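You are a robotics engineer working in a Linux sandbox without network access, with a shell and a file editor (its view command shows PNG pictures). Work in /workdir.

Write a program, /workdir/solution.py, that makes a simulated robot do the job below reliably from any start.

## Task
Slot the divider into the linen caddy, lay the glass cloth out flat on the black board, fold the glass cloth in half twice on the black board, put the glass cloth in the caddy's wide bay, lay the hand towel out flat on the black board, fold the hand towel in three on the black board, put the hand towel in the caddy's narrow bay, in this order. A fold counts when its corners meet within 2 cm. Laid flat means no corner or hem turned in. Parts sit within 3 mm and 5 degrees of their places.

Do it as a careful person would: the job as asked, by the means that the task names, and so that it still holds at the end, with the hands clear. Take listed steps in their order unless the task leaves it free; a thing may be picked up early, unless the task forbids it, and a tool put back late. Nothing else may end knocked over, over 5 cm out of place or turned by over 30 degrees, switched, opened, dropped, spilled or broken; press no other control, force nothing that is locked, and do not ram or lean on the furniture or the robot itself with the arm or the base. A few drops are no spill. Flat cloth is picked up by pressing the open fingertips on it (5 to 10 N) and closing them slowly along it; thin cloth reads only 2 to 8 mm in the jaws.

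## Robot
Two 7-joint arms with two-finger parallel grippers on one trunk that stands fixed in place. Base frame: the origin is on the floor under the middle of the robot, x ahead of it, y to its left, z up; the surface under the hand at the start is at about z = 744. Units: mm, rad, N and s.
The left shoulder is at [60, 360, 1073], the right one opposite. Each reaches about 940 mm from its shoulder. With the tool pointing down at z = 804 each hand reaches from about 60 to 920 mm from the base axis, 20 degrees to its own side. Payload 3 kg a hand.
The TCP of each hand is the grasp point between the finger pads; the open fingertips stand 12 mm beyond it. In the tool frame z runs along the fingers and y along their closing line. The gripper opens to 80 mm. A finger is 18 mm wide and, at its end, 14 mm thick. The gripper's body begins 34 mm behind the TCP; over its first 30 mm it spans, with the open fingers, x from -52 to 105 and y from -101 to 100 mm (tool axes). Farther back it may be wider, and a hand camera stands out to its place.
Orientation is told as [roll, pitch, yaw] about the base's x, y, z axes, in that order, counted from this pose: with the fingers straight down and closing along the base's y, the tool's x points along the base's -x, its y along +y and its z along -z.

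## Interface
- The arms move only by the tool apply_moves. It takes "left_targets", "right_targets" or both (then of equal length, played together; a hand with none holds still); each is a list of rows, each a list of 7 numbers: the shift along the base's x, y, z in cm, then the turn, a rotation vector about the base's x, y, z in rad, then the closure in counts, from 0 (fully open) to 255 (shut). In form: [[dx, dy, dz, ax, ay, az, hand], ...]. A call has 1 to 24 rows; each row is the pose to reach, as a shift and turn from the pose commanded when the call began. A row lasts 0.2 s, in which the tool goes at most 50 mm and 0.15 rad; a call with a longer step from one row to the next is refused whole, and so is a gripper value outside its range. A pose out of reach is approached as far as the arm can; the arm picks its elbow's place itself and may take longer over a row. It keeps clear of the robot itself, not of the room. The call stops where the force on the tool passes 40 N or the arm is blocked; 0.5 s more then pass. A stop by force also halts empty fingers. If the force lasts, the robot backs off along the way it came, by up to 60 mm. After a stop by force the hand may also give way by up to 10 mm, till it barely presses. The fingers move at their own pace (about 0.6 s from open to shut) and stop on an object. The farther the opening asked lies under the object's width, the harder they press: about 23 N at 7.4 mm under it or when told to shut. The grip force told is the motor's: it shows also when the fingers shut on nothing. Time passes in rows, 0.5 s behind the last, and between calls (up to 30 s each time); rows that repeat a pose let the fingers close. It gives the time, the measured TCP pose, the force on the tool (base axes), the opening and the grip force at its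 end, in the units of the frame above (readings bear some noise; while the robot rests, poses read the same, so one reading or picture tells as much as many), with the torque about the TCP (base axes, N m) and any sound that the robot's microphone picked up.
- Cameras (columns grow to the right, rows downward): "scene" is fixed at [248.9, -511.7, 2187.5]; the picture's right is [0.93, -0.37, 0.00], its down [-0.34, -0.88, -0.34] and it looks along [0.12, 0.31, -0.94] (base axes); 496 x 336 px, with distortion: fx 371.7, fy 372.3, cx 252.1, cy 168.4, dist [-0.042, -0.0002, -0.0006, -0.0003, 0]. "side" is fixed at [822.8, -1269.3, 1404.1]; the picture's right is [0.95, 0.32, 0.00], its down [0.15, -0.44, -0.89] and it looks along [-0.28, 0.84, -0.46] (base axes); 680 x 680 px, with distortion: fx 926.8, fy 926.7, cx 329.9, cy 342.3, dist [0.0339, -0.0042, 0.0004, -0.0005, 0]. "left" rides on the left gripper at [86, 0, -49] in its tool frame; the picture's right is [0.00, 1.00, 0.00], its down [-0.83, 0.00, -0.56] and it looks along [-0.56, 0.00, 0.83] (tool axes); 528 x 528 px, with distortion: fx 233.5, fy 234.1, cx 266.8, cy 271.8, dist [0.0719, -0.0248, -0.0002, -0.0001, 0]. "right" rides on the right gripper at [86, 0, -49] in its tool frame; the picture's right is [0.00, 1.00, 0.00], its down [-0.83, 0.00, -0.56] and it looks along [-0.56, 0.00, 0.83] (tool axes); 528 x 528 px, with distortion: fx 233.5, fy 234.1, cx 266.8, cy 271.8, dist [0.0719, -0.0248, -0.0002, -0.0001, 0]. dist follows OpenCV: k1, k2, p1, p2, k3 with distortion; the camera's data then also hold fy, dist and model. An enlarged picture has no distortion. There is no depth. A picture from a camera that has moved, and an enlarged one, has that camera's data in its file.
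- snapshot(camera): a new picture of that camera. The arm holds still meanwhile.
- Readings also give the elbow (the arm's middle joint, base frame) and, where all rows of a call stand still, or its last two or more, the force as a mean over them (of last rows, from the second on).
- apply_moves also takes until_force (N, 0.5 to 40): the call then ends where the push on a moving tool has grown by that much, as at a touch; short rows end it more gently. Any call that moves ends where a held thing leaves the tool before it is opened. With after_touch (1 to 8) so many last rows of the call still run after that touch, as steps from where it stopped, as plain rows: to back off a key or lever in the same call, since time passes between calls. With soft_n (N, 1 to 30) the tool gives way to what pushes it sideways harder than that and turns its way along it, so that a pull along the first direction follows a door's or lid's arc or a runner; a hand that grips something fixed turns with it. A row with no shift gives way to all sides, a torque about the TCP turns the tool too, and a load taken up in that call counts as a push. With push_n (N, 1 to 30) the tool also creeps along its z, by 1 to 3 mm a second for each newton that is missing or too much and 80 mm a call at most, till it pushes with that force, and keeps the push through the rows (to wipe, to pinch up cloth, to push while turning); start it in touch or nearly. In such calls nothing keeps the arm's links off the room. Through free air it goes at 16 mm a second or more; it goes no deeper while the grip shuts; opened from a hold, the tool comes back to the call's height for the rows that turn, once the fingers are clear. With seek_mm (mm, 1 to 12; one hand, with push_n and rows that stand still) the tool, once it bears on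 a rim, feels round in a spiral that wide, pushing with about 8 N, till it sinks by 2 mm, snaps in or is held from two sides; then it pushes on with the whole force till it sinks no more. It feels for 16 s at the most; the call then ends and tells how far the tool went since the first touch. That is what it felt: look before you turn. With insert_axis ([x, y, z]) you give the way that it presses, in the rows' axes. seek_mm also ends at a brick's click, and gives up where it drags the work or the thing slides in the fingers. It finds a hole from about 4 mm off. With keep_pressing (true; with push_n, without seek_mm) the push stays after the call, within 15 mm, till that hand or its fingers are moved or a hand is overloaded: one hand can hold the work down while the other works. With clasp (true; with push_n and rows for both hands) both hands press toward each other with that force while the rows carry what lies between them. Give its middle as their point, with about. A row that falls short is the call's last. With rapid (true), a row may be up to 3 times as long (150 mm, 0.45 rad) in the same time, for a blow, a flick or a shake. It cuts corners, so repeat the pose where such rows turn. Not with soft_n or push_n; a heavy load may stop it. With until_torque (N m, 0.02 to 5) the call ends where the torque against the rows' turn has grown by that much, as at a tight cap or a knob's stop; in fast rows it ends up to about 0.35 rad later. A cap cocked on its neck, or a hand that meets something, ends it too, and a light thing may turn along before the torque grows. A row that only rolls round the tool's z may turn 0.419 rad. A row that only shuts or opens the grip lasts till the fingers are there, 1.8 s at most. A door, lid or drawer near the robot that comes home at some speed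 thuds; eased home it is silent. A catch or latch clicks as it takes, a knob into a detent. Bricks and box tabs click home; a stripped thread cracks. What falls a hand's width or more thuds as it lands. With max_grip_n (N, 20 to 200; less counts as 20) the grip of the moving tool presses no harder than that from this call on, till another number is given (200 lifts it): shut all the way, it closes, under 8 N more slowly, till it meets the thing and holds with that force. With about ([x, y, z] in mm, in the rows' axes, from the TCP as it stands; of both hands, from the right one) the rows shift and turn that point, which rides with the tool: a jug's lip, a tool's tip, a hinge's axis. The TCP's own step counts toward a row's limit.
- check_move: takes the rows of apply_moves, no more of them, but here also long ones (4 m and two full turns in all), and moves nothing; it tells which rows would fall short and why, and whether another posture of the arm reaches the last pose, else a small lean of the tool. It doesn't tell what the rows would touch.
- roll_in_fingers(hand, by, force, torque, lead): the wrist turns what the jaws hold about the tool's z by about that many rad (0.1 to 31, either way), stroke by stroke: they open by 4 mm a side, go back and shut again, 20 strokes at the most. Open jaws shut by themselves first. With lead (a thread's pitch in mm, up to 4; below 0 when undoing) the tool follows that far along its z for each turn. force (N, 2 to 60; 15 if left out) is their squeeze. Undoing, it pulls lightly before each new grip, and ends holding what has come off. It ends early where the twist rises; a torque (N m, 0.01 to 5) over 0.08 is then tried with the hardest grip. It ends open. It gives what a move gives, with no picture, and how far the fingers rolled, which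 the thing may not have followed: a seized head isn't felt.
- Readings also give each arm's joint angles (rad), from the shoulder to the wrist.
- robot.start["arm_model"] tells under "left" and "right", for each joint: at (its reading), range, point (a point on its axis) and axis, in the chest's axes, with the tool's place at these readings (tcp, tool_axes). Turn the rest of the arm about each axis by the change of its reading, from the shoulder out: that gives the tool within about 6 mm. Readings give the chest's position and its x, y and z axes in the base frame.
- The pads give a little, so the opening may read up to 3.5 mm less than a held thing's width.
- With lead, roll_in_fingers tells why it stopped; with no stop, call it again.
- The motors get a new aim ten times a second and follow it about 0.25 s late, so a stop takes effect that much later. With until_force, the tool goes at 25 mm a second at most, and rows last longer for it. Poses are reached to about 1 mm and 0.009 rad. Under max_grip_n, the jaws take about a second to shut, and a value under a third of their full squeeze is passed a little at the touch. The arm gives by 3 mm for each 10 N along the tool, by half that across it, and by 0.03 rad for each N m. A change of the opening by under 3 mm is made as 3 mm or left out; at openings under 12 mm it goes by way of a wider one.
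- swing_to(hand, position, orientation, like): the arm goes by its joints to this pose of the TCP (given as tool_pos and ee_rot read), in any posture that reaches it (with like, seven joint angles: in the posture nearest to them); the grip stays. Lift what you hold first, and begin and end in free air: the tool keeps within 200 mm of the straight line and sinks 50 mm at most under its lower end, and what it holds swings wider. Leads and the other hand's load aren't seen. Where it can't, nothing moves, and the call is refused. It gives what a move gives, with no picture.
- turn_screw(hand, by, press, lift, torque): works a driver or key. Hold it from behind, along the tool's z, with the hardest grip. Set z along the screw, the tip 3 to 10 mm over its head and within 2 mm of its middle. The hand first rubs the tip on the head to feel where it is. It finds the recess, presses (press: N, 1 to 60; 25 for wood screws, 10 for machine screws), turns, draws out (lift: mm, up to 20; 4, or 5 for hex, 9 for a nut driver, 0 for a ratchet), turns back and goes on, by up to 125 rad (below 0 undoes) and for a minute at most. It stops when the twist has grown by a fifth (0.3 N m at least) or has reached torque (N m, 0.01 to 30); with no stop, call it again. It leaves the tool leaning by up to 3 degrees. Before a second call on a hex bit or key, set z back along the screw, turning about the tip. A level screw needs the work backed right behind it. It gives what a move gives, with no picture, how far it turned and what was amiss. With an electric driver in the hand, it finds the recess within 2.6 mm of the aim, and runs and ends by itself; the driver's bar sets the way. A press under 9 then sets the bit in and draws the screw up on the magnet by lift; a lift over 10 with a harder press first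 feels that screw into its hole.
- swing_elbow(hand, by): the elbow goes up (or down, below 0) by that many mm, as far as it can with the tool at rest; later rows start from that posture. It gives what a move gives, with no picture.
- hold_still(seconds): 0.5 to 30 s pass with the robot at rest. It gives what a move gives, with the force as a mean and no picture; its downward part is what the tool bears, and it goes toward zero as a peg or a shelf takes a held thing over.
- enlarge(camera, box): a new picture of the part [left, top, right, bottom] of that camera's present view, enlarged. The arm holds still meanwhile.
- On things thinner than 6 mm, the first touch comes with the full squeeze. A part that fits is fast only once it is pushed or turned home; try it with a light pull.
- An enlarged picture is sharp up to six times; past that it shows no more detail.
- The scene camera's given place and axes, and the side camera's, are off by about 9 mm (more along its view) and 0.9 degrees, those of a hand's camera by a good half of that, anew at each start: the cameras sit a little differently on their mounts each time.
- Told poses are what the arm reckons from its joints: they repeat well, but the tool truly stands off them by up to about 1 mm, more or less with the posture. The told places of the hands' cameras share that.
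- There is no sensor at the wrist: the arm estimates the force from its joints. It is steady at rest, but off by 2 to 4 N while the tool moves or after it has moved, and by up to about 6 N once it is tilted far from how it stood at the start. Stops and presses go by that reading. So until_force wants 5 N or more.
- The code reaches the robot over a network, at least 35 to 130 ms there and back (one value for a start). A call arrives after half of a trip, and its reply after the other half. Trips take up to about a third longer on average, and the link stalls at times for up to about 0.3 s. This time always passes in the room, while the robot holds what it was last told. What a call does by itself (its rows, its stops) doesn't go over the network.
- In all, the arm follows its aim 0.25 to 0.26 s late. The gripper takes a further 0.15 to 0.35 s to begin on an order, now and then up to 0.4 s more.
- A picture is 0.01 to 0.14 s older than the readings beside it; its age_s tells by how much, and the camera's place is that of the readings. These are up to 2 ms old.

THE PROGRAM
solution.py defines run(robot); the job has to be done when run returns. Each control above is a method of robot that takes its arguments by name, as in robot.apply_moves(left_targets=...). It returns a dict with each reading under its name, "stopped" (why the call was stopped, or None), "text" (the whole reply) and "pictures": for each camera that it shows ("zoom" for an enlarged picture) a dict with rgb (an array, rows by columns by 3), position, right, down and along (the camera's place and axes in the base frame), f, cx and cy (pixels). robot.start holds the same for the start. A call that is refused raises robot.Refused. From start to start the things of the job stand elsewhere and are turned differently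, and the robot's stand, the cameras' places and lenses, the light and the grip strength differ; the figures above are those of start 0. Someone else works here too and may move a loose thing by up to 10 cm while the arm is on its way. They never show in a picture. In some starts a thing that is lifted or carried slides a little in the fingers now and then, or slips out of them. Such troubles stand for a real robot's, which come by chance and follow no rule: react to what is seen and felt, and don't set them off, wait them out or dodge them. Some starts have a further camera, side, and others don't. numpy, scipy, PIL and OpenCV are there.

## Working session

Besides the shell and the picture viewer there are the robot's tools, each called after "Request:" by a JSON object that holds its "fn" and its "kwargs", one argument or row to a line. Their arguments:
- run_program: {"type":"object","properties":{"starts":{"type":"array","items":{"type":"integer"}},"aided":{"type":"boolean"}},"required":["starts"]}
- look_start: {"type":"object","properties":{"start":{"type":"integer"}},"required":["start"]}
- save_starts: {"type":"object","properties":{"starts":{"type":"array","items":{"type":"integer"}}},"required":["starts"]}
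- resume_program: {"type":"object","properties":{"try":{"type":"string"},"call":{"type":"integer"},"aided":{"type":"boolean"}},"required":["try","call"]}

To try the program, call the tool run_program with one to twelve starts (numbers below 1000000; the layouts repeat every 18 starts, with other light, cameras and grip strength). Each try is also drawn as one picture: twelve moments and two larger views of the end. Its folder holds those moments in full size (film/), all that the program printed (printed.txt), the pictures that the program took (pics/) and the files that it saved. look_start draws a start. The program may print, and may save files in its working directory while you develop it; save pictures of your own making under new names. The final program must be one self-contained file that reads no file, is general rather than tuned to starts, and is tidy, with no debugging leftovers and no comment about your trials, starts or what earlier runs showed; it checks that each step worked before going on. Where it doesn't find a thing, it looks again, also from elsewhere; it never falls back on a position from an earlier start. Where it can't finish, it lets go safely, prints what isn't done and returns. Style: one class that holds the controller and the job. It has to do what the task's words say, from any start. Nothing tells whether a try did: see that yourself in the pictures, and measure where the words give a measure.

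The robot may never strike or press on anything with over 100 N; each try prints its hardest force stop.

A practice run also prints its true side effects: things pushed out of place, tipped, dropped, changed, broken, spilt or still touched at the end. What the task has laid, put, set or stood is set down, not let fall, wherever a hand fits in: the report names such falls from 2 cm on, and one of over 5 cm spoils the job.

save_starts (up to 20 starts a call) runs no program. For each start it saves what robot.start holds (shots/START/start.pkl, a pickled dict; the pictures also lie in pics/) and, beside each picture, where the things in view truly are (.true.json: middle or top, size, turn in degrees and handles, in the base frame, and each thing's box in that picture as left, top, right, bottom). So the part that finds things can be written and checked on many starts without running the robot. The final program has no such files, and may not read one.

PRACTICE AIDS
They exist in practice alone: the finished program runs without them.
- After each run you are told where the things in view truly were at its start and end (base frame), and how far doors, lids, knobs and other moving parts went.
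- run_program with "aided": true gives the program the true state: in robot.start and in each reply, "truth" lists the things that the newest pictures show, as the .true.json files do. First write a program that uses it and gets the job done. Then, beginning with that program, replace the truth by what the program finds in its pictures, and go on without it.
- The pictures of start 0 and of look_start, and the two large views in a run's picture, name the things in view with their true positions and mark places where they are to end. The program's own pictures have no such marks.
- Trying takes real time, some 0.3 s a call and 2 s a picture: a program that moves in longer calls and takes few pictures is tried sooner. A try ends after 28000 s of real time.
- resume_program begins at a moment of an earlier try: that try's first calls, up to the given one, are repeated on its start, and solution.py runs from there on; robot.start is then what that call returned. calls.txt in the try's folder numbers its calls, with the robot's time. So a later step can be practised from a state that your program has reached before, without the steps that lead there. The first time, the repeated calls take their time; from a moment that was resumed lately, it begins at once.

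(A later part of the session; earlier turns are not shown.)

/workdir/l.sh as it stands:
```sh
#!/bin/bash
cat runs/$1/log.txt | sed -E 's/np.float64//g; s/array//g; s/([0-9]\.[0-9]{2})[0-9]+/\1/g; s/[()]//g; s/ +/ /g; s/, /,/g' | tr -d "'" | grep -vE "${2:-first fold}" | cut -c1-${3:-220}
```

Request:
{"fn": "run_program", "kwargs": {
  "starts": [36,37,39,40,41,42,44,46,47,50,51,52],
  "aided": true
}}

```text
start 36: the program ran to its end; ended at 371 s after 251 calls; force stops 2, the hardest at 40 N; side effects: none; picture: runs/081_start36/film.png
truly, at the start (base frame, mm): divider middle [645.0, -396.0, 766.0], turned 7.0 degrees; glass cloth middle [469.0, 423.0, 774.0], its own corners [[475.0, 414.0, 741.0], [467.0, 313.0, 750.0], [530.0, 410.0, 741.0], [394.0, 489.0, 741.0]], 13% lying open; black board top [525.0, 28.0, 744.0], turned -90.0 degrees; caddy's wide bay top [430.0, -486.0, 746.0], turned -90.0 degrees; hand towel middle [700.0, 366.0, 762.0], its own corners [[729.0, 361.0, 743.0], [747.0, 269.0, 770.0], [781.0, 346.0, 762.0], [716.0, 499.0, 747.0]], 31% lying open; caddy's narrow bay top [430.0, -301.0, 746.0], turned -90.0 degrees; linen caddy middle [430.0, -405.0, 767.0], turned -90.0 degrees
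truly, at the end (base frame, mm): divider middle [432.0, -382.0, 772.0], turned -90.0 degrees; glass cloth middle [566.0, -12.0, 752.0], its own corners [[556.0, -154.0, 745.0], [497.0, 114.0, 747.0], [539.0, -151.0, 779.0], [566.0, -139.0, 751.0]], 29% lying open; black board top [525.0, 28.0, 744.0], turned -90.0 degrees; caddy's wide bay top [432.0, -486.0, 746.0], turned -90.0 degrees; hand towel middle [700.0, 362.0, 759.0], its own corners [[730.0, 361.0, 743.0], [784.0, 243.0, 748.0], [782.0, 345.0, 765.0], [716.0, 499.0, 747.0]], 37% lying open; caddy's narrow bay top [431.0, -301.0, 746.0], turned -90.0 degrees; linen caddy middle [432.0, -405.0, 767.0], turned -90.0 degrees
Stopped because the glass cloth has been tried 2 times. Not done: put the glass cloth in the wide bay; lay the hand towel out flat; fold the hand towel in three; put the hand towel in the narrow bay.

start 37: the program ran to its end; ended at 483 s after 287 calls; force stops 0; side effects: none; picture: runs/081_start37/film.png
truly, at the start (base frame, mm): divider middle [819.0, -449.0, 766.0], turned -4.0 degrees; glass cloth middle [584.0, 359.0, 769.0], its own corners [[599.0, 344.0, 741.0], [591.0, 248.0, 748.0], [627.0, 354.0, 741.0], [517.0, 497.0, 741.0]], 17% lying open; black board top [675.0, -22.0, 744.0], turned -90.0 degrees; caddy's wide bay top [580.0, -536.0, 746.0], turned -90.0 degrees; hand towel middle [802.0, 304.0, 761.0], its own corners [[829.0, 296.0, 743.0], [851.0, 204.0, 771.0], [877.0, 267.0, 758.0], [822.0, 449.0, 749.0]], 32% lying open; caddy's narrow bay top [580.0, -351.0, 746.0], turned -90.0 degrees; linen caddy middle [580.0, -455.0, 767.0], turned -90.0 degrees
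truly, at the end (base frame, mm): divider middle [580.0, -431.0, 772.0], turned -90.0 degrees; glass cloth middle [552.0, 12.0, 751.0], its own corners [[475.0, -103.0, 748.0], [481.0, -105.0, 764.0], [680.0, 59.0, 745.0], [481.0, -106.0, 745.0]], 29% lying open; black board top [675.0, -22.0, 744.0], turned -90.0 degrees; caddy's wide bay top [579.0, -535.0, 746.0], turned -90.0 degrees; hand towel middle [896.0, 103.0, 762.0], its own corners [[860.0, 165.0, 753.0], [806.0, 147.0, 747.0], [919.0, 139.0, 758.0], [783.0, 136.0, 747.0]], 25% lying open; caddy's narrow bay top [579.0, -350.0, 746.0], turned -90.0 degrees; linen caddy middle [579.0, -454.0, 767.0], turned -90.0 degrees
Stopped because the glass cloth has been tried 2 times. Not done: put the glass cloth in the wide bay; lay the hand towel out flat; fold the hand towel in three; put the hand towel in the narrow bay.

start 39: the program ran to its end; ended at 449 s after 263 calls; force stops 3, the hardest at 40 N; side effects: none; picture: runs/081_start39/film.png
truly, at the start (base frame, mm): divider middle [766.0, -662.0, 766.0], turned 17.0 degrees; glass cloth middle [536.0, 72.0, 767.0], its own corners [[537.0, 55.0, 741.0], [525.0, -35.0, 741.0], [593.0, 70.0, 741.0], [522.0, 232.0, 741.0]], 22% lying open; black board top [625.0, -272.0, 744.0], turned -90.0 degrees; caddy's wide bay top [530.0, -786.0, 746.0], turned -90.0 degrees; hand towel middle [787.0, 94.0, 760.0], its own corners [[818.0, 95.0, 743.0], [868.0, 21.0, 772.0], [872.0, 62.0, 761.0], [744.0, 236.0, 749.0]], 31% lying open; caddy's narrow bay top [530.0, -601.0, 746.0], turned -90.0 degrees
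truly, at the end (base frame, mm): divider middle [529.0, -685.0, 772.0], turned 90.0 degrees; glass cloth middle [571.0, -787.0, 754.0], its own corners [[668.0, -871.0, 753.0], [669.0, -870.0, 754.0], [673.0, -826.0, 770.0], [650.0, -867.0, 750.0]], 25% lying open; black board top [625.0, -272.0, 744.0], turned -90.0 degrees; caddy's wide bay top [529.0, -789.0, 746.0], turned -90.0 degrees; hand towel middle [787.0, 94.0, 760.0], its own corners [[818.0, 95.0, 743.0], [868.0, 21.0, 772.0], [872.0, 62.0, 761.0], [744.0, 236.0, 749.0]], 31% lying open; caddy's narrow bay top [528.0, -604.0, 746.0], turned -90.0 degrees; linen caddy middle [528.0, -708.0, 767.0], turned -90.0 degrees
Stopped because the glass cloth has been tried 2 times. Not done: put the glass cloth in the wide bay; lay the hand towel out flat; fold the hand towel in three; put the hand towel in the narrow bay.

start 40: the program ran to its end; ended at 587 s after 321 calls; force stops 3, the hardest at 40 N; side effects: none; picture: runs/081_start40/film.png
truly, at the start (base frame, mm): divider middle [677.0, -632.0, 766.0], turned -24.0 degrees; glass cloth middle [413.0, 121.0, 767.0], its own corners [[418.0, 93.0, 745.0], [396.0, 17.0, 745.0], [463.0, 130.0, 741.0], [436.0, 281.0, 741.0]], 20% lying open; black board top [525.0, -222.0, 744.0], turned -90.0 degrees; caddy's wide bay top [430.0, -736.0, 746.0], turned -90.0 degrees; hand towel middle [635.0, 142.0, 761.0], its own corners [[659.0, 127.0, 743.0], [646.0, 34.0, 772.0], [691.0, 70.0, 756.0], [705.0, 257.0, 749.0]], 30% lying open; caddy's narrow bay top [430.0, -551.0, 746.0], turned -90.0 degrees; linen caddy middle [430.0, -655.0, 767.0], turned -90.0 degrees
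truly, at the end (base frame, mm): divider middle [428.0, -632.0, 772.0], turned -90.0 degrees; glass cloth middle [565.0, -250.0, 746.0], its own corners [[411.0, -468.0, 743.0], [359.0, -179.0, 745.0], [724.0, -35.0, 745.0], [717.0, -307.0, 762.0]], 95% lying open; black board top [525.0, -222.0, 744.0], turned -90.0 degrees; caddy's wide bay top [427.0, -737.0, 746.0], turned -90.0 degrees; hand towel middle [635.0, 142.0, 761.0], its own corners [[659.0, 127.0, 743.0], [646.0, 34.0, 772.0], [691.0, 70.0, 756.0], [705.0, 257.0, 749.0]], 30% lying open; caddy's narrow bay top [427.0, -552.0, 746.0], turned -90.0 degrees; linen caddy middle [427.0, -656.0, 767.0], turned -90.0 degrees
Stopped because the glass cloth has been tried 2 times. Not done: lay the glass cloth out flat; fold the glass cloth in half twice; put the glass cloth in the wide bay; lay the hand towel out flat; fold the hand towel in three; put the hand towel in the narrow bay.

start 41: the program ran to its end; ended at 598 s after 325 calls; force stops 1, the hardest at 40 N; side effects: none; picture: runs/081_start41/film.png
truly, at the start (base frame, mm): divider middle [681.0, -437.0, 766.0], turned 3.0 degrees; glass cloth middle [505.0, 351.0, 768.0], its own corners [[517.0, 324.0, 745.0], [472.0, 247.0, 745.0], [569.0, 341.0, 741.0], [565.0, 497.0, 743.0]], 15% lying open; black board top [575.0, -22.0, 744.0], turned -90.0 degrees; caddy's wide bay top [480.0, -536.0, 746.0], turned -90.0 degrees; hand towel middle [737.0, 348.0, 757.0], its own corners [[763.0, 327.0, 743.0], [731.0, 230.0, 763.0], [806.0, 263.0, 750.0], [816.0, 477.0, 748.0]], 37% lying open; caddy's narrow bay top [480.0, -351.0, 746.0], turned -90.0 degrees; linen caddy middle [480.0, -455.0, 767.0], turned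 -90.0 degrees
truly, at the end (base frame, mm): divider middle [482.0, -433.0, 772.0], turned 90.0 degrees; glass cloth middle [575.0, -32.0, 745.0], its own corners [[343.0, 107.0, 746.0], [402.0, -180.0, 758.0], [804.0, -167.0, 745.0], [775.0, 137.0, 751.0]], 99% lying open; black board top [575.0, -22.0, 744.0], turned -90.0 degrees; caddy's wide bay top [481.0, -536.0, 746.0], turned -90.0 degrees; hand towel middle [737.0, 347.0, 757.0], its own corners [[763.0, 327.0, 743.0], [730.0, 224.0, 755.0], [807.0, 263.0, 751.0], [816.0, 477.0, 748.0]], 38% lying open; caddy's narrow bay top [481.0, -351.0, 746.0], turned -90.0 degrees; linen caddy middle [481.0, -455.0, 767.0], turned -90.0 degrees
Stopped because the glass cloth has been tried 2 times. Not done: lay the glass cloth out flat; fold the glass cloth in half twice; put the glass cloth in the wide bay; lay the hand towel out flat; fold the hand towel in three; put the hand towel in the narrow bay.

start 42: the program ran to its end; ended at 478 s after 283 calls; force stops 1, the hardest at 40 N; side effects: none; picture: runs/081_start42/film.png
truly, at the start (base frame, mm): divider middle [829.0, -372.0, 766.0], turned 25.0 degrees; glass cloth middle [477.0, 387.0, 768.0], its own corners [[490.0, 366.0, 741.0], [478.0, 276.0, 747.0], [532.0, 379.0, 741.0], [437.0, 478.0, 778.0]], 15% lying open; black board top [625.0, 28.0, 744.0], turned -90.0 degrees; caddy's wide bay top [530.0, -486.0, 746.0], turned -90.0 degrees; hand towel middle [790.0, 422.0, 760.0], its own corners [[817.0, 403.0, 743.0], [775.0, 311.0, 765.0], [831.0, 356.0, 760.0], [867.0, 541.0, 749.0]], 31% lying open; caddy's narrow bay top [530.0, -301.0, 746.0], turned -90.0 degrees
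truly, at the end (base frame, mm): divider middle [532.0, -381.0, 772.0], turned -90.0 degrees; glass cloth middle [629.0, -24.0, 751.0], its own corners [[523.0, 9.0, 745.0], [762.0, 12.0, 748.0], [762.0, 15.0, 748.0], [745.0, 2.0, 761.0]], 27% lying open; black board top [625.0, 28.0, 744.0], turned -90.0 degrees; caddy's wide bay top [531.0, -485.0, 746.0], turned -90.0 degrees; hand towel middle [790.0, 422.0, 760.0], its own corners [[817.0, 403.0, 743.0], [775.0, 311.0, 765.0], [831.0, 356.0, 760.0], [867.0, 541.0, 749.0]], 31% lying open; caddy's narrow bay top [532.0, -300.0, 746.0], turned -90.0 degrees; linen caddy middle [531.0, -404.0, 767.0], turned -90.0 degrees
Stopped because the glass cloth has been tried 2 times. Not done: put the glass cloth in the wide bay; lay the hand towel out flat; fold the hand towel in three; put the hand towel in the narrow bay.

start 44: the program ran to its end; ended at 626 s after 324 calls; force stops 2, the hardest at 40 N; side effects: none; picture: runs/081_start44/film.png
truly, at the start (base frame, mm): divider middle [725.0, -734.0, 766.0], turned -3.0 degrees; glass cloth middle [487.0, 71.0, 767.0], its own corners [[503.0, 39.0, 741.0], [466.0, -34.0, 741.0], [548.0, 44.0, 741.0], [466.0, 146.0, 741.0]], 13% lying open; black board top [575.0, -322.0, 744.0], turned -90.0 degrees; caddy's wide bay top [480.0, -836.0, 746.0], turned -90.0 degrees; hand towel middle [747.0, 57.0, 762.0], its own corners [[773.0, 48.0, 743.0], [792.0, -41.0, 771.0], [820.0, 15.0, 763.0], [746.0, 189.0, 745.0]], 27% lying open; caddy's narrow bay top [480.0, -651.0, 746.0], turned -90.0 degrees; linen caddy middle [480.0, -755.0, 767.0], turned -90.0 degrees
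truly, at the end (base frame, mm): divider middle [480.0, -730.0, 772.0], turned -90.0 degrees; glass cloth middle [511.0, -273.0, 745.0], its own corners [[367.0, -49.0, 741.0], [626.0, -64.0, 749.0], [609.0, -488.0, 756.0], [359.0, -485.0, 745.0]], 91% lying open; black board top [575.0, -322.0, 744.0], turned -90.0 degrees; caddy's wide bay top [479.0, -834.0, 746.0], turned -90.0 degrees; hand towel middle [747.0, 57.0, 762.0], its own corners [[773.0, 48.0, 743.0], [792.0, -41.0, 771.0], [820.0, 15.0, 763.0], [746.0, 189.0, 745.0]], 27% lying open; caddy's narrow bay top [479.0, -649.0, 746.0], turned -90.0 degrees; linen caddy middle [479.0, -753.0, 767.0], turned -90.0 degrees
Stopped because the glass cloth has been tried 2 times. Not done: lay the glass cloth out flat; fold the glass cloth in half twice; put the glass cloth in the wide bay; lay the hand towel out flat; fold the hand towel in three; put the hand towel in the narrow bay.

start 46: the program ran to its end; ended at 581 s after 349 calls; force stops 0; side effects: none; picture: runs/081_start46/film.png
truly, at the start (base frame, mm): divider middle [689.0, -471.0, 766.0], turned 0.0 degrees; glass cloth middle [434.0, 329.0, 771.0], its own corners [[458.0, 302.0, 741.0], [445.0, 220.0, 763.0], [493.0, 317.0, 741.0], [393.0, 435.0, 741.0]], 13% lying open; black board top [525.0, -72.0, 744.0], turned -90.0 degrees; caddy's wide bay top [430.0, -586.0, 746.0], turned -90.0 degrees; hand towel middle [696.0, 296.0, 757.0], its own corners [[728.0, 293.0, 743.0], [760.0, 194.0, 759.0], [804.0, 276.0, 756.0], [662.0, 448.0, 748.0]], 36% lying open; caddy's narrow bay top [430.0, -401.0, 746.0], turned -90.0 degrees; linen caddy middle [430.0, -505.0, 767.0], turned -90.0 degrees
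truly, at the end (base frame, mm): divider middle [429.0, -480.0, 772.0], turned 90.0 degrees; glass cloth middle [634.0, 46.0, 750.0], its own corners [[518.0, 279.0, 747.0], [455.0, 11.0, 751.0], [777.0, -147.0, 749.0], [604.0, -18.0, 746.0]], 44% lying open; black board top [525.0, -72.0, 744.0], turned -90.0 degrees; caddy's wide bay top [428.0, -585.0, 746.0], turned -90.0 degrees; hand towel middle [696.0, 296.0, 757.0], its own corners [[728.0, 293.0, 743.0], [760.0, 194.0, 759.0], [804.0, 276.0, 756.0], [662.0, 448.0, 748.0]], 36% lying open; caddy's narrow bay top [429.0, -400.0, 746.0], turned -90.0 degrees; linen caddy middle [428.0, -504.0, 767.0], turned -90.0 degrees
Stopped because the glass cloth has been tried 2 times. Not done: lay the glass cloth out flat; fold the glass cloth in half twice; put the glass cloth in the wide bay; lay the hand towel out flat; fold the hand towel in three; put the hand towel in the narrow bay.

start 47: the program ran to its end; ended at 181 s after 119 calls; force stops 13, the hardest at 64 N; side effects: none; picture: runs/081_start47/film.png
truly, at the start (base frame, mm): divider middle [748.0, -722.0, 766.0], turned 17.0 degrees; glass cloth middle [508.0, 113.0, 769.0], its own corners [[512.0, 101.0, 741.0], [471.0, 9.0, 741.0], [546.0, 84.0, 741.0], [510.0, 274.0, 741.0]], 17% lying open; black board top [625.0, -272.0, 744.0], turned -90.0 degrees; caddy's wide bay top [530.0, -786.0, 746.0], turned -90.0 degrees; hand towel middle [790.0, 129.0, 760.0], its own corners [[820.0, 116.0, 743.0], [784.0, 12.0, 748.0], [844.0, 64.0, 765.0], [846.0, 263.0, 749.0]], 33% lying open; caddy's narrow bay top [530.0, -601.0, 746.0], turned -90.0 degrees; linen caddy middle [530.0, -705.0, 767.0], turned -90.0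 degrees
truly, at the end (base frame, mm): divider middle [743.0, -726.0, 746.0], turned -171.0 degrees; glass cloth middle [508.0, 113.0, 769.0], its own corners [[512.0, 101.0, 741.0], [471.0, 9.0, 741.0], [546.0, 84.0, 741.0], [510.0, 274.0, 741.0]], 17% lying open; black board top [625.0, -272.0, 744.0], turned -90.0 degrees; caddy's wide bay top [532.0, -786.0, 746.0], turned -91.0 degrees; hand towel middle [790.0, 129.0, 760.0], its own corners [[820.0, 116.0, 743.0], [784.0, 12.0, 748.0], [844.0, 64.0, 765.0], [846.0, 263.0, 749.0]], 33% lying open; caddy's narrow bay top [535.0, -601.0, 746.0], turned -91.0 degrees; linen caddy middle [534.0, -705.0, 767.0], turned -91.0 degrees
Stopped because the divider would not go into its slot. Not done: slot the divider into the caddy; lay the glass cloth out flat; fold the glass cloth in half twice; put the glass cloth in the wide bay; lay the hand towel out flat; fold the hand towel in three; put the hand towel in the narrow bay.

start 50: the program ran to its end; ended at 526 s after 277 calls; force stops 3, the hardest at 40 N; side effects: none; picture: runs/081_start50/film.png
truly, at the start (base frame, mm): divider middle [633.0, -755.0, 766.0], turned -12.0 degrees; glass cloth middle [349.0, 2.0, 770.0], its own corners [[364.0, -18.0, 741.0], [325.0, -104.0, 746.0], [396.0, -36.0, 748.0], [324.0, 135.0, 741.0]], 14% lying open; black board top [525.0, -372.0, 744.0], turned -90.0 degrees; caddy's wide bay top [430.0, -886.0, 746.0], turned -90.0 degrees; hand towel middle [681.0, 52.0, 761.0], its own corners [[706.0, 40.0, 743.0], [715.0, -52.0, 774.0], [757.0, 6.0, 755.0], [732.0, 156.0, 743.0]], 29% lying open; caddy's narrow bay top [430.0, -701.0, 746.0], turned -90.0 degrees; linen caddy middle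 [430.0, -805.0, 767.0], turned -90.0 degrees
truly, at the end (base frame, mm): divider middle [428.0, -783.0, 772.0], turned -90.0 degrees; glass cloth middle [478.0, -350.0, 745.0], its own corners [[638.0, -139.0, 752.0], [337.0, -133.0, 741.0], [314.0, -563.0, 745.0], [630.0, -561.0, 748.0]], 98% lying open; black board top [525.0, -372.0, 744.0], turned -90.0 degrees; caddy's wide bay top [427.0, -886.0, 746.0], turned -90.0 degrees; hand towel middle [681.0, 52.0, 761.0], its own corners [[706.0, 40.0, 743.0], [715.0, -52.0, 774.0], [757.0, 6.0, 755.0], [732.0, 156.0, 743.0]], 29% lying open; caddy's narrow bay top [427.0, -701.0, 746.0], turned -90.0 degrees; linen caddy middle [427.0, -805.0, 767.0], turned -90.0 degrees
Stopped because the glass cloth has been tried 2 times. Not done: lay the glass cloth out flat; fold the glass cloth in half twice; put the glass cloth in the wide bay; lay the hand towel out flat; fold the hand towel in three; put the hand towel in the narrow bay.

start 51: the program ran to its end; ended at 616 s after 360 calls; force stops 1, the hardest at 40 N; side effects: none; picture: runs/081_start51/film.png
truly, at the start (base frame, mm): divider middle [805.0, -633.0, 766.0], turned -20.0 degrees; glass cloth middle [531.0, 175.0, 768.0], its own corners [[546.0, 149.0, 741.0], [544.0, 69.0, 761.0], [598.0, 175.0, 741.0], [450.0, 274.0, 741.0]], 14% lying open; black board top [625.0, -222.0, 744.0], turned -90.0 degrees; caddy's wide bay top [530.0, -736.0, 746.0], turned -90.0 degrees; hand towel middle [808.0, 131.0, 761.0], its own corners [[830.0, 114.0, 743.0], [801.0, 19.0, 768.0], [858.0, 46.0, 752.0], [887.0, 229.0, 749.0]], 30% lying open; caddy's narrow bay top [530.0, -551.0, 746.0], turned -90.0 degrees
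truly, at the end (base frame, mm): divider middle [531.0, -631.0, 772.0], turned -90.0 degrees; glass cloth middle [535.0, -717.0, 759.0], its own corners [[519.0, -665.0, 747.0], [649.0, -785.0, 763.0], [633.0, -799.0, 755.0], [601.0, -816.0, 747.0]], 23% lying open; black board top [625.0, -222.0, 744.0], turned -90.0 degrees; caddy's wide bay top [530.0, -735.0, 746.0], turned -90.0 degrees; hand towel middle [800.0, 131.0, 759.0], its own corners [[829.0, 114.0, 743.0], [802.0, 8.0, 763.0], [849.0, 41.0, 751.0], [887.0, 229.0, 749.0]], 34% lying open; caddy's narrow bay top [530.0, -550.0, 746.0], turned -90.0 degrees; linen caddy middle [530.0, -654.0, 767.0], turned -90.0 degrees
Stopped because the glass cloth has been tried 2 times. Not done: put the glass cloth in the wide bay; lay the hand towel out flat; fold the hand towel in three; put the hand towel in the narrow bay.

start 52: the program ran to its end; ended at 537 s after 287 calls; force stops 1, the hardest at 40 N; side effects: none; picture: runs/081_start52/film.png
truly, at the start (base frame, mm): divider middle [708.0, -669.0, 766.0], turned -3.0 degrees; glass cloth middle [409.0, 72.0, 764.0], its own corners [[424.0, 48.0, 741.0], [439.0, -32.0, 768.0], [468.0, 49.0, 741.0], [388.0, 166.0, 741.0]], 14% lying open; black board top [525.0, -272.0, 744.0], turned -90.0 degrees; caddy's wide bay top [430.0, -786.0, 746.0], turned -90.0 degrees; hand towel middle [669.0, 137.0, 760.0], its own corners [[690.0, 123.0, 743.0], [689.0, 28.0, 772.0], [748.0, 72.0, 748.0], [715.0, 274.0, 749.0]], 32% lying open; caddy's narrow bay top [430.0, -601.0, 746.0], turned -90.0 degrees; linen caddy middle [430.0, -705.0, 767.0], turned -90.0 degrees
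truly, at the end (base frame, mm): divider middle [432.0, -682.0, 772.0], turned -90.0 degrees; glass cloth middle [524.0, -240.0, 747.0], its own corners [[384.0, -407.0, 748.0], [318.0, -134.0, 767.0], [661.0, -68.0, 754.0], [706.0, -381.0, 749.0]], 84% lying open; black board top [525.0, -272.0, 744.0], turned -90.0 degrees; caddy's wide bay top [431.0, -786.0, 746.0], turned -90.0 degrees; hand towel middle [669.0, 137.0, 760.0], its own corners [[690.0, 123.0, 743.0], [689.0, 28.0, 772.0], [748.0, 72.0, 748.0], [715.0, 274.0, 749.0]], 32% lying open; caddy's narrow bay top [431.0, -601.0, 746.0], turned -90.0 degrees; linen caddy middle [431.0, -705.0, 767.0], turned -90.0 degrees
Stopped because the glass cloth has been tried 2 times. Not done: lay the glass cloth out flat; fold the glass cloth in half twice; put the glass cloth in the wide bay; lay the hand towel out flat; fold the hand towel in three; put the hand towel in the narrow bay.
```

```bash
cd /workdir; for s in 36 37 39; do echo "== $s"; ./l.sh "081_start$s" 'option|caddy|DBG pair|lifted|calibrated|untwist|DBG taut|DBG carry' 190 | sed -n '4,200p'; done
```

```text
== 36
[24 36|77] gripped 11.8 39.4 [-2.1 0. 2.6]
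[26 40|89] STOPPED stopped in row 14 right hand: the held thing left the tool; the commanded pose is now the measured one
[30 44|99] divider Framemiddle=[ 437.2,-378.5],yaw=3.11,size=[291.4,12.7]
[33 50|108] gripped 11.2 39.8 [0.3 0.9 1.1]
[36 59|125] STOPPED stopped in row 20 right hand: the force on the tool changed by as much as was asked; the commanded pose now lies on the rows line,as far along as the tool got
[41 67|138] divider Framemiddle=[438.4,-26.2],yaw=1.57,size=[289.2,15.5]
[43 68|142] divider Framemiddle=[438.4,-17.3],yaw=1.57,size=[292.5,15.4]
[43 68|142] stands Framemiddle=[438.4,-19.5],yaw=1.57,size=[288.,12.] [[3,3],[17,19]]
[45 70|146] close look [-0. 0.5] [[0,0],[8,9]]
[47 73|151] gripped 11.8 39.7 [-1.5 1.1 1.4]
[50 78|163] hover look [14. 12.]
[54 86|184] lowered [ 430.5 -381.4 784.6] [-1.6 -0.8 6.9]
[59 93|199] divider Framemiddle=[ 430.9,-381.3],yaw=-3.13,size=[285.5,12.1]
[62 100|209] pressed 0.20 [-2.4 1.6 10.3] [23.4 22.8]
[69 108|223] flat? [-183.4 -287. -221.9 -222.3] 28.68 13.57 37.01 0.12 277.59
[69 108|223] DBG look {} [[475,414,741],[467,313,750],[530,410,741],[394,489,741]] 0.13
[73 117|268] pinched [left,False,8.40,4.9,39.7,0.0]
[81 133|358] flat? [-201.2 -19.2 -223.2 -32.7] -70.95 13.07 29.91 0.31 280.18
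[81 133|358] DBG look {} [[498,200,745],[552,95,745],[544,315,747],[434,510,745]] 0.3
[85 143|383] STOPPED stopped in row 2 left hand: the force on the tool passed its limit at 40 N the readings are from after the stop; the commanded pose is now the measured one
[86 144|391] pinched [left,False,0.89,2.3,40.2,0.7,right,True,8.80,1.7,39.3,11.7]
[89 153|459] laid Framemiddle=[566.1,68.8],yaw=-0.14,size=[309.,477.] [2.1,0.00,1.7,0.00]
[98 162|500] flat? [ 18.5 35.3 -25.7 -208.6] 7.36 9.31 66.51 0.59 31.69
[98 162|500] DBG look {} [[432,3,745],[684,-177,757],[509,207,745],[757,283,743]] 0.57
[102 172|525] pinched [left,True,2.54,0.0,30.7,9.1,right,False,1.62,1.9,40.1,1.5]
[109 178|548] flat? [ 5.2 29.7 -25.6 -204.5] 19.73 8.72 62.88 0.58 32.79
[109 178|548] DBG look {} [[430,-17,745],[692,-177,757],[494,196,745],[738,282,743]] 0.55
[113 186|568] STOPPED stopped in row 2 right hand: the force on the tool passed its limit at 40 N the readings are from after the stop; the commanded pose is now the measured one
[114 188|575] pinched [left,True,2.00,1.9,40.3,-0.1,right,False,0.50,1.9,40.1,0.4]
[117 197|610] laid Framemiddle=[446.2,48.5],yaw=0.00,size=[309.,427.] [1.7,0.00,1.9,0.00]
[128 207|637] flat? [ 8. -13.7 6.4 8.2] -1.29 3.34 17.37 1.01 9.61
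[128 207|637] DBG look {} [[324,-187,745],[634,-156,745],[607,255,751],[297,246,749]] 0.96
[131 215|652] pinched [left,True,3.24,0.0,30.5,6.8,right,True,2.23,1.3,39.8,7.2]
[160 248|716] flat? [ 1.7 8.2 8.7 -4.9] 3.13 4.22 4.35 1.02 10.12
[160 248|716] DBG look {} [[318,-196,750],[621,-177,745],[600,256,753],[288,228,749]] 0.97
[163 257|738] pinched [left,True,1.80,1.7,40.9,7.4,right,True,1.80,1.7,40.3,7.4]
[166 268|795] laid Framemiddle=[521.2,23.7],yaw=0.05,size=[427.,309.] [1.7,0.00,1.7,0.00]
[177 277|823] flat? [11.5 5.3 10.1 8.1] 5.92 3.90 3.89 1.04 -27.34
[177 277|823] DBG look {} [[306,-147,745],[291,165,745],[725,190,745],[741,-120,745]] 1.0
[177 277|823] first fold 1.80e-05
[182 285|837] pinched [left,True,1.90,1.7,39.8,8.4,right,True,1.70,0.0,31.0,7.2]
[191 294|858] flat? [ 9.8 -8.2 -13.8 9.2] 9.62 2.96 10.13 1.01 -25.42
[191 294|858] DBG look {} [[324,-133,745],[330,181,745],[740,190,747],[758,-111,745]] 0.96
[191 294|858] first fold 7.59e-05
[196 302|875] pinched [left,True,2.00,2.5,39.2,7.8,right,True,1.90,1.3,39.5,7.7]
[201 307|925] DBG fold top {seen: [[8.0,-8.5],[-10.0,-11.0]]} [[347,-142,745],[335,172,745],[554,175,933],[548,-118,940]] 0.56
[204 310|946] DBG fold top {seen: [[-2.0,2.0],[-1.0,1.0]]} [[346,-141,745],[335,172,745],[386,159,779],[398,-133,785]] 0.52
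[205 311|953] DBG fold down {way: [-1.,-0.],w: [2.5,1.1]} [[345,-141,745],[333,172,745],[376,160,764],[385,-132,771]] 0.51
[214 321|993] DBG measured {layers: 2,size: [212.1,330. ],errors: [ 3. ,-15.3,6.1,-5. ],blunt: 2.82,strays: 3.39} [[339,-142,745],[324,171,745],[332,170,758],[356,-137,751]] 0.51
[214 321|993] second fold 1.34
[218 329|1027] slid [540. 6.6 746.3] [-4.1 -0.3 8.4]
[224 333|1040] DBG measured {layers: 2,size: [212.1,330. ],errors: [ 3.5,-14.8,7.6,-7. ],blunt: 2.84,strays: 3.35} [[574,-164,745],[331,32,745],[336,37,758],[582,-148,751]] 0.51
[224 333|1040] second fold 0.68
[229 341|1076] pinched [left,True,2.94,2.3,39.6,5.7,right,True,3.15,2.3,39.9,8.2]
[232 343|1096] DBG behind {hand: left,shade: [-0.28,-0.22,-0.17,-0.06],w: 2.3,f: 39.6} [[559,-151,745],[329,66,745],[369,12,799],[568,-135,751]] 0.47
[233 343|1099] DBG behind {hand: right,shade: [-0.48,-0.39,-0.35,-0.31],w: 2.3,f: 39.8} [[559,-151,745],[329,66,745],[369,12,799],[568,-135,751]] 0.47
[236 345|1124] DBG fold top {seen: [[-8.0,-1.0],[-10.0,-4.0]]} [[557,-150,745],[457,122,745],[438,-41,898],[566,-134,751]] 0.33
[239 347|1149] DBG fold top {seen: [[-1.0,2.0],[-1.0,-54.0]]} [[557,-150,745],[469,124,748],[515,-104,792],[566,-135,751]] 0.31
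[240 349|1159] DBG fold down {way: [ 0.8,-0.6],w: [2.3,2.3]} [[555,-152,745],[483,120,748],[508,-133,779],[565,-137,751]] 0.3
[250 368|1224] DBG measured {layers: 4,size: [159.5,223.8],errors: [-33.3,6.1,61.4,-48.3],blunt: 2.0,strays: 26.9} [[556,-154,745],[497,114,747],[539,-151,779],[566,-139,751]] 0.29
[250 368|1224] TROUBLE the glass cloth isnt folded true
[251 371|1228] END
== 37
[24 33|78] close look [0. 2.5] [[0,0],[8,8]]
[26 36|82] gripped 12.0 22.6 [-1.9 1.2 -1.1]
[29 40|95] hover look [15. 12.]
[33 49|115] lowered [ 580.6 -431.1 784.8] [-5.9 0.1 6.4]
[38 54|127] divider Framemiddle=[ 578.4,-429.8],yaw=-3.13,size=[283.3,13.1]
[41 61|137] pressed 0.5 [-4.5 0.3 9.8] [24.1 22.8]
[48 69|150] flat? [-292.7 -165.2 -215.2 -161.6] -0.78 9.85 44.56 0.17 309.80
[48 69|150] DBG look {} [[599,344,741],[591,248,748],[627,354,741],[517,497,741]] 0.17
[51 74|166] pinched [left,True,1.90,1.6,22.4,7.3]
[59 91|238] flat? [-222.6 16.2 -201.2 25.3] -107.78 5.66 97.29 0.52 201.19
[59 91|238] DBG look {} [[621,26,745],[501,-75,745],[555,179,745],[567,398,745]] 0.5
[62 99|259] pinched [left,True,1.50,1.8,21.5,7.0,right,True,4.60,5.3,22.2,8.3]
[65 107|296] laid Framemiddle=[664.6,28.5],yaw=-0.09,size=[309.,477.] [1.8,0.00,1.8,0.00]
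[73 117|333] flat? [ 5.9 67.9 -4.3 -277.7] 59.09 5.29 45.63 0.61 60.79
[73 117|333] DBG look {} [[533,-39,745],[770,-198,745],[591,98,745],[824,257,777]] 0.58
[77 127|376] pinched [left,False,6.90,6.9,13.5,4.6,right,True,2.30,2.3,22.2,8.8]
[80 138|496] laid Framemiddle=[649.6,-16.5],yaw=0.00,size=[427.,309.] [5.1,0.12,2.1,0.08]
[88 149|548] flat? [-25. -42.4 -17.8 -74.7] 28.82 2.84 48.61 0.67 -20.35
[88 149|548] DBG look {} [[493,55,746],[435,-105,745],[811,-159,766],[864,92,786]] 0.75
[91 159|572] pinched [left,True,2.96,2.1,22.7,8.0,right,True,3.50,2.3,21.2,7.7]
[94 169|614] laid Framemiddle=[654.5,78.5],yaw=-0.44,size=[309.,427.] [2.1,0.12,1.8,0.00]
[102 180|644] flat? [-11.2 -40.7 5.3 9.7] 12.36 2.15 12.10 0.96 131.08
[102 180|644] DBG look {} [[635,331,742],[904,179,756],[730,-165,745],[451,-63,752]] 0.91
[105 186|655] pinched [left,True,1.90,9.2,22.2,7.3,right,True,2.10,1.6,21.7,9.0]
[108 194|685] laid Framemiddle=[654.5,78.5],yaw=-0.44,size=[309.,427.] [2.1,0.11,1.6,0.00]
[115 202|712] flat? [ 7.2 -11.4 -0.7 6. ] 12.36 3.51 11.76 1.00 150.22
[115 202|712] DBG look {} [[902,194,745],[633,348,743],[422,-31,745],[704,-170,745]] 0.96
[118 210|733] pinched [left,True,1.60,1.8,21.8,7.0,right,True,2.20,2.1,21.6,7.9]
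[119 211|740] STOPPED stopped in row 1 left hand: the held thing left the tool; the commanded pose is now the measured one
[125 218|760] flat? [ -4.7 -2.7 4.2 -13.1] 16.60 3.11 11.94 0.98 143.34
[125 218|760] DBG look {} [[886,201,744],[602,341,742],[406,-17,745],[673,-169,745]] 0.94
[128 231|803] pinched [left,False,2.93,4.4,2.6,7.8,right,True,2.74,1.8,22.3,7.4]
[131 242|857] laid Framemiddle=[649.6,-21.5],yaw=0.00,size=[427.,309.] [2.8,0.11,1.8,0.08]
[141 254|897] flat? [-14.6 14. -34.2 8.2] 25.65 14.14 25.42 0.93 9.46
[141 254|897] DBG look {} [[448,-102,746],[525,206,748],[859,135,771],[826,-153,747]] 0.88
[144 262|920] pinched [left,True,1.60,2.3,22.2,7.0,right,True,2.40,8.7,22.0,9.1]
[147 271|989] laid Framemiddle=[649.6,-36.5],yaw=0.00,size=[427.,309.] [2.3,0.11,1.8,0.03]
[157 282|1048] flat? [ 7.8 -0.6 18.8 5.5] -3.09 3.33 11.19 1.04 -27.91
[157 282|1048] DBG look {} [[876,-187,755],[888,114,770],[465,148,752],[447,-164,745]] 0.97
[160 293|1102] pinched [left,True,1.70,9.9,21.6,6.5,right,False,2.20,4.6,2.7,8.0]
[163 302|1189] laid Framemiddle=[649.6,-36.5],yaw=0.00,size=[427.,309.] [1.8,0.15,2.3,0.04]
[167 307|1229] TROUBLE the glass cloth would not lie flat
[184 327|1263] flat? [-24.8 3.5 18.2 4.2] 37.39 3.02 24.33 0.98 11.09
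[184 327|1263] DBG look {} [[489,-252,743],[446,57,752],[875,105,768],[855,-199,749]] 0.93
[187 337|1300] pinched [left,True,11.46,7.8,16.4,7.5,right,True,5.45,1.6,22.6,7.8]
[190 349|1373] laid Framemiddle=[649.6,-36.5],yaw=0.00,size=[427.,309.] [6.2,0.15,1.6,0.04]
[198 361|1418] flat? [ 3.9 -14. 0.6 5.3] 12.05 10.22 12.44 1.00 -2.53
[198 361|1418] DBG look {} [[418,-183,745],[429,129,751],[848,86,774],[850,-175,755]] 0.95
[201 368|1433] pinched [left,True,1.60,1.8,22.1,7.5,right,True,2.63,2.1,22.0,7.6]
[204 377|1467] laid Framemiddle=[649.6,-36.5],yaw=0.00,size=[427.,309.] [1.4,0.12,1.8,0.03]
[214 388|1504] flat? [ 7.3 5. 20.4 4.4] 15.02 3.39 10.03 1.04 -18.80
[214 388|1504] DBG look {} [[870,-189,745],[870,106,789],[453,140,747],[434,-172,750]] 0.97
[217 396|1522] pinched [left,True,1.60,1.6,22.3,7.4,right,True,2.53,1.8,22.5,6.6]
[220 405|1571] laid Framemiddle=[649.6,-36.5],yaw=0.00,size=[427.,309.] [1.6,0.12,1.8,0.03]
[230 416|1607] flat? [10.6 -0.6 11.9 6.5] 8.17 3.37 11.06 1.02 -19.80
[230 416|1607] DBG look {} [[435,-180,745],[446,134,745],[865,111,780],[870,-191,752]] 0.98
[230 416|1607] first fold 0.76
[235 423|1622] pinched [left,True,1.80,1.8,22.3,8.0,right,True,2.53,1.8,21.7,6.4]
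[240 428|1642] DBG fold top {seen: [[24.5,nan],[-17.0,-31.0]]} [[532,-176,944],[546,123,949],[760,92,751],[730,-220,752]] 0.53
[243 431|1655] DBG fold top {seen: [[-29.0,-8.0],[-2.0,3.0]]} [[681,-210,783],[735,87,787],[760,92,751],[730,-220,752]] 0.49
[244 432|1660] DBG fold down {way: [ 1.,-0.],w: [1.8,1.8]} [[692,-213,769],[720,86,773],[761,93,747],[730,-220,752]] 0.49
[251 441|1682] DBG measured {layers: 2,size: [219.1,312.4],errors: [-6.2,0.9,-2.7,10.5],blunt: 4.06,strays: 6.35} [[732,-226,750],[780,80,745],[764,92,745],[736,-220,749]] 0.51
[251 441|1682] second fold None
[255 451|1700] slid [633.5 -0.9 746.5] [0.9 0.1 6.3]
[261 454|1712] DBG measured {layers: 2,size: [219.1,312.4],errors: [-5.9,-3.8,-1.4,9.7],blunt: 3.34,strays: 6.99} [[458,-113,750],[764,-112,745],[775,-94,745],[464,-114,749]] 0.49
[261 454|1712] second fold 0.64
[266 463|1732] pinched [left,True,2.34,3.0,21.8,8.6,right,True,3.34,2.5,22.3,7.7]
[269 465|1741] DBG behind {hand: left,shade: [-0.41,-0.31,-0.27,-0.18],w: 3.0,f: 22.3} [[472,-102,749],[718,-111,791],[791,-76,745],[479,-105,747]] 0.47
[270 465|1743] DBG behind {hand: right,shade: [-0.45,-0.28,-0.21,-0.08],w: 2.5,f: 21.9} [[472,-102,749],[718,-111,791],[791,-76,745],[479,-105,747]] 0.47
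[273 467|1757] DBG fold top {seen: [[-15.0,11.0],[-10.0,7.0]]} [[475,-103,750],[637,-110,889],[722,39,745],[481,-105,747]] 0.33
[276 469|1769] DBG fold top {seen: [[0.0,3.0],[0.0,-3.0]]} [[475,-103,749],[539,-103,784],[708,39,745],[481,-105,746]] 0.31
[277 470|1774] DBG fold down {way: [-1.,-0.],w: [3.0,2.5]} [[475,-103,748],[524,-103,770],[699,40,745],[481,-105,745]] 0.3
[286 479|1804] DBG measured {layers: 4,size: [157.7,216.8],errors: [ 14.4,-80.4,56.2,-6.1],blunt: 3.29,strays: 38.71} [[475,-103,748],[481,-105,764],[680,59,745],[481,-106,745]] 0.29
[286 479|1804] TROUBLE the glass cloth isnt folded true
[287 483|1806] END
== 39
[24 35|77] close look [0. 0.7] [[0,0],[7,7]]
[26 38|80] gripped 11.8 39.0 [-0.9 -0.2 1.1]
[29 43|94] hover look [14. 7.]
[33 52|116] lowered [ 529.9 -685.6 784.8] [-4.5 0.9 7.8]
[38 57|127] divider Framemiddle=[ 529.3,-687. ],yaw=3.14,size=[288. ,12.6]
[41 64|138] pressed 0.70 [-3.5 1.7 8.9] [22.6 23.5]
[47 70|149] flat? [-182.6 -239.9 -245.7 -162. ] 19.67 13.82 48.49 0.22 281.37
[47 70|149] DBG look {} [[537,55,741],[525,-35,741],[593,70,741],[522,232,741]] 0.22
[50 78|166] pinched [right,True,2.30,1.8,39.4,7.9]
[59 94|235] flat? [-289.6 6.1 -163.2 68.1] -82.08 4.86 92.33 0.44 3.62
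[59 94|235] DBG look {} [[639,-208,746],[473,-63,745],[635,-263,746],[826,-427,750]] 0.44
[63 102|256] pinched [left,True,1.60,0.0,30.2,10.0,right,False,0.90,2.4,39.3,3.9]
[70 109|281] flat? [-143.5 6.1 -175.5 -46.5] -145.34 5.04 39.82 0.48 8.80
[70 109|281] DBG look {} [[637,-204,746],[467,-63,745],[635,-262,745],[826,-421,745]] 0.47
[74 117|301] STOPPED stopped in row 2 right hand: the force on the tool passed its limit at 40 N the readings are from after the stop; the commanded pose is now the measured one
[74 117|301] pinched [left,True,1.60,1.6,38.8,0.3,right,False,0.90,2.6,39.4,0.2]
[77 127|351] laid Framemiddle=[ 535. ,-233.3],yaw=0.00,size=[309.,477.] [1.6,0.00,2.6,0.00]
[84 140|402] flat? [ -29.2 58. -12. -237.2] -7.26 1.40 47.96 0.53 48.62
[84 140|402] DBG look {} [[433,-171,751],[684,6,757],[463,-356,751],[707,-488,747]] 0.52
[88 149|433] pinched [left,False,-1.99,2.0,39.0,0.1,right,True,2.30,1.8,39.2,4.2]
[91 159|507] laid Framemiddle=[ 610. ,-248.2],yaw=0.10,size=[427.,309.] [1.8,0.40,1.8,0.00]
[100 168|539] flat? [ 7.7 -29.3 -79.4 -136.8] -40.73 5.29 21.31 0.68 -33.96
[100 168|539] DBG look {} [[825,-368,745],[769,-88,785],[496,-236,745],[398,-283,745]] 0.67
[103 178|562] pinched [right,True,2.00,0.0,30.5,6.8]
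[109 184|575] flat? [ 6.3 -44.7 -87.5 -137.7] -56.40 6.71 54.40 0.65 -35.73
[109 184|575] DBG look {} [[826,-368,745],[767,-89,785],[495,-237,745],[400,-288,745]] 0.67
[112 193|590] pinched [right,True,2.10,2.2,39.4,8.0]
[120 208|637] flat? [-234.6 86.3 -298.7 46.8] -57.07 14.88 144.11 0.48 36.47
[120 208|637] DBG look {} [[821,-438,745],[650,-320,745],[565,-18,745],[603,-257,745]] 0.46
[124 217|647] STOPPED stopped in row 2 left hand: the force on the tool passed its limit at 40 N the readings are from after the stop; the commanded pose is now the measured one
[125 223|667] pinched [left,False,0.00,2.8,9.5,-0.3,right,False,0.90,2.8,38.6,3.6]
[128 233|716] laid Framemiddle=[ 535. ,-233.3],yaw=0.00,size=[309.,477.] [2.6,0.00,2.8,0.00]
[138 248|761] flat? [ -9.4 117.8 -14. -222.7] 7.01 17.22 56.94 0.60 80.91
[138 248|761] DBG look {} [[691,-498,767],[449,-334,745],[681,31,741],[463,-131,745]] 0.59
[142 256|786] STOPPED stopped in row 2 right hand: the force on the tool passed its limit at 40 N the readings are from after the stop; the commanded pose is now the measured one
[142 256|786] pinched [left,True,4.35,1.8,38.9,1.6,right,False,2.45,23.6,3.5,0.1]
[145 268|844] laid Framemiddle=[ 610. ,-248.2],yaw=0.10,size=[427.,309.] [1.8,0.35,2.2,0.00]
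[154 281|880] flat? [ -44.7 -25.3 -33.8 -101.5] -40.42 0.94 54.57 0.79 -26.62
[154 281|880] DBG look {} [[818,-371,778],[770,-86,757],[396,-163,754],[532,-314,745]] 0.77
[158 296|945] pinched [left,False,4.37,3.2,18.0,6.8,right,False,3.30,3.0,39.1,2.6]
[161 306|1023] laid Framemiddle=[ 610. ,-248.2],yaw=0.10,size=[427.,309.] [3.2,0.47,3.0,0.00]
[164 310|1046] TROUBLE the glass cloth would not lie flat
[173 321|1069] flat? [-109.8 -14.1 -36.8 7.3] -13.35 1.86 36.46 0.81 -28.85
[173 321|1069] DBG look {} [[820,-374,777],[803,-96,764],[436,-143,754],[535,-439,745]] 0.78
[176 330|1098] pinched [left,True,2.70,2.0,38.8,5.9,right,True,2.64,1.8,38.5,8.0]
[179 340|1187] laid Framemiddle=[ 610. ,-248.2],yaw=0.10,size=[427.,309.] [2.0,0.31,1.8,0.00]
[188 350|1228] flat? [ 1.9 3.2 2.2 -2.2] 16.82 4.87 8.29 1.03 -13.63
[188 350|1228] DBG look {} [[416,-419,757],[392,-111,752],[814,-65,748],[832,-366,753]] 0.98
[188 350|1228] first fold 0.76
[193 358|1250] pinched [left,True,2.00,1.8,39.5,6.8,right,True,2.00,1.8,39.0,12.3]
[198 362|1278] DBG fold top {seen: [[-4.0,-4.0],[-7.0,-4.5]]} [[505,-413,933],[486,-111,952],[688,-84,746],[697,-385,753]] 0.52
[201 365|1294] DBG fold top {seen: [[-3.0,-1.0],[-2.0,2.5]]} [[659,-402,777],[645,-100,795],[688,-84,746],[697,-385,753]] 0.5
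[202 366|1299] DBG fold down {way: [1. ,0.1],w: [1.8,1.8]} [[671,-400,763],[654,-98,781],[688,-84,746],[697,-385,753]] 0.5
[210 376|1331] DBG measured {layers: 2,size: [214.4,319.5],errors: [-4.8,-7. ,-1.5,5.5],blunt: 1.57,strays: 6.21} [[715,-392,764],[700,-87,750],[699,-82,745],[712,-387,754]] 0.5
[210 376|1331] second fold None
[214 385|1358] slid [ 535.7 -196.1 746.8] [-1.3 -2.4 8.6]
[220 389|1370] DBG measured {layers: 2,size: [214.4,319.5],errors: [-8.3,-7. ,-2.1,2. ],blunt: 1.36,strays: 9.01} [[716,-111,764],[412,-79,750],[408,-79,745],[711,-114,754]] 0.5
[220 389|1370] second fold 0.89
[225 396|1392] pinched [left,True,3.25,5.6,38.8,7.7,right,True,9.44,1.8,38.9,11.9]
[228 398|1407] DBG behind {hand: left,shade: [0.07,0.12,0.15,0.19],w: 5.6,f: 39.4} [[703,-98,764],[455,-84,795],[455,-83,789],[698,-101,754]] 0.44
[229 398|1409] DBG behind {hand: right,shade: [-0.26,-0.23,-0.21,-0.18],w: 1.8,f: 39.3} [[703,-98,764],[455,-84,795],[455,-83,789],[698,-101,754]] 0.44
[232 400|1425] DBG fold top {seen: [[-2.0,15.5],[-5.0,14.0]]} [[708,-99,764],[538,-93,895],[538,-93,889],[703,-102,754]] 0.31
[235 403|1445] DBG fold top {seen: [[2.0,-2.0],[-4.0,1.0]]} [[708,-99,764],[646,-88,789],[646,-88,784],[703,-102,754]] 0.26
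[236 404|1449] DBG fold down {way: [ 1. ,-0.1],w: [5.6,1.8]} [[708,-98,763],[662,-90,776],[663,-89,770],[703,-102,754]] 0.26
[245 416|1475] DBG measured {layers: 4,size: [158.3,212.3],errors: [-3.7,6.8,-0.4,-0.7],blunt: 2.35,strays: 2.62} [[719,-100,763],[714,-101,771],[698,-99,773],[715,-105,754]] 0.26
[249 424|1496] pinched [right,True,3.51,9.6,38.8,8.6]
[250 425|1502] DBG peeled {w: 9.2} [[704,-105,792],[710,-115,815],[673,-109,811],[702,-114,794]] 0.21
[262 447|1608] DBG stowed {over: 19.83,size: [226.3,154.9],was: [215.4,156.2],area: 0.85} [[668,-871,753],[669,-870,754],[673,-826,770],[650,-867,750]] 0.25
[262 447|1608] TROUBLE the glass cloth doesnt lie folded in its bay
[263 449|1610] END
```

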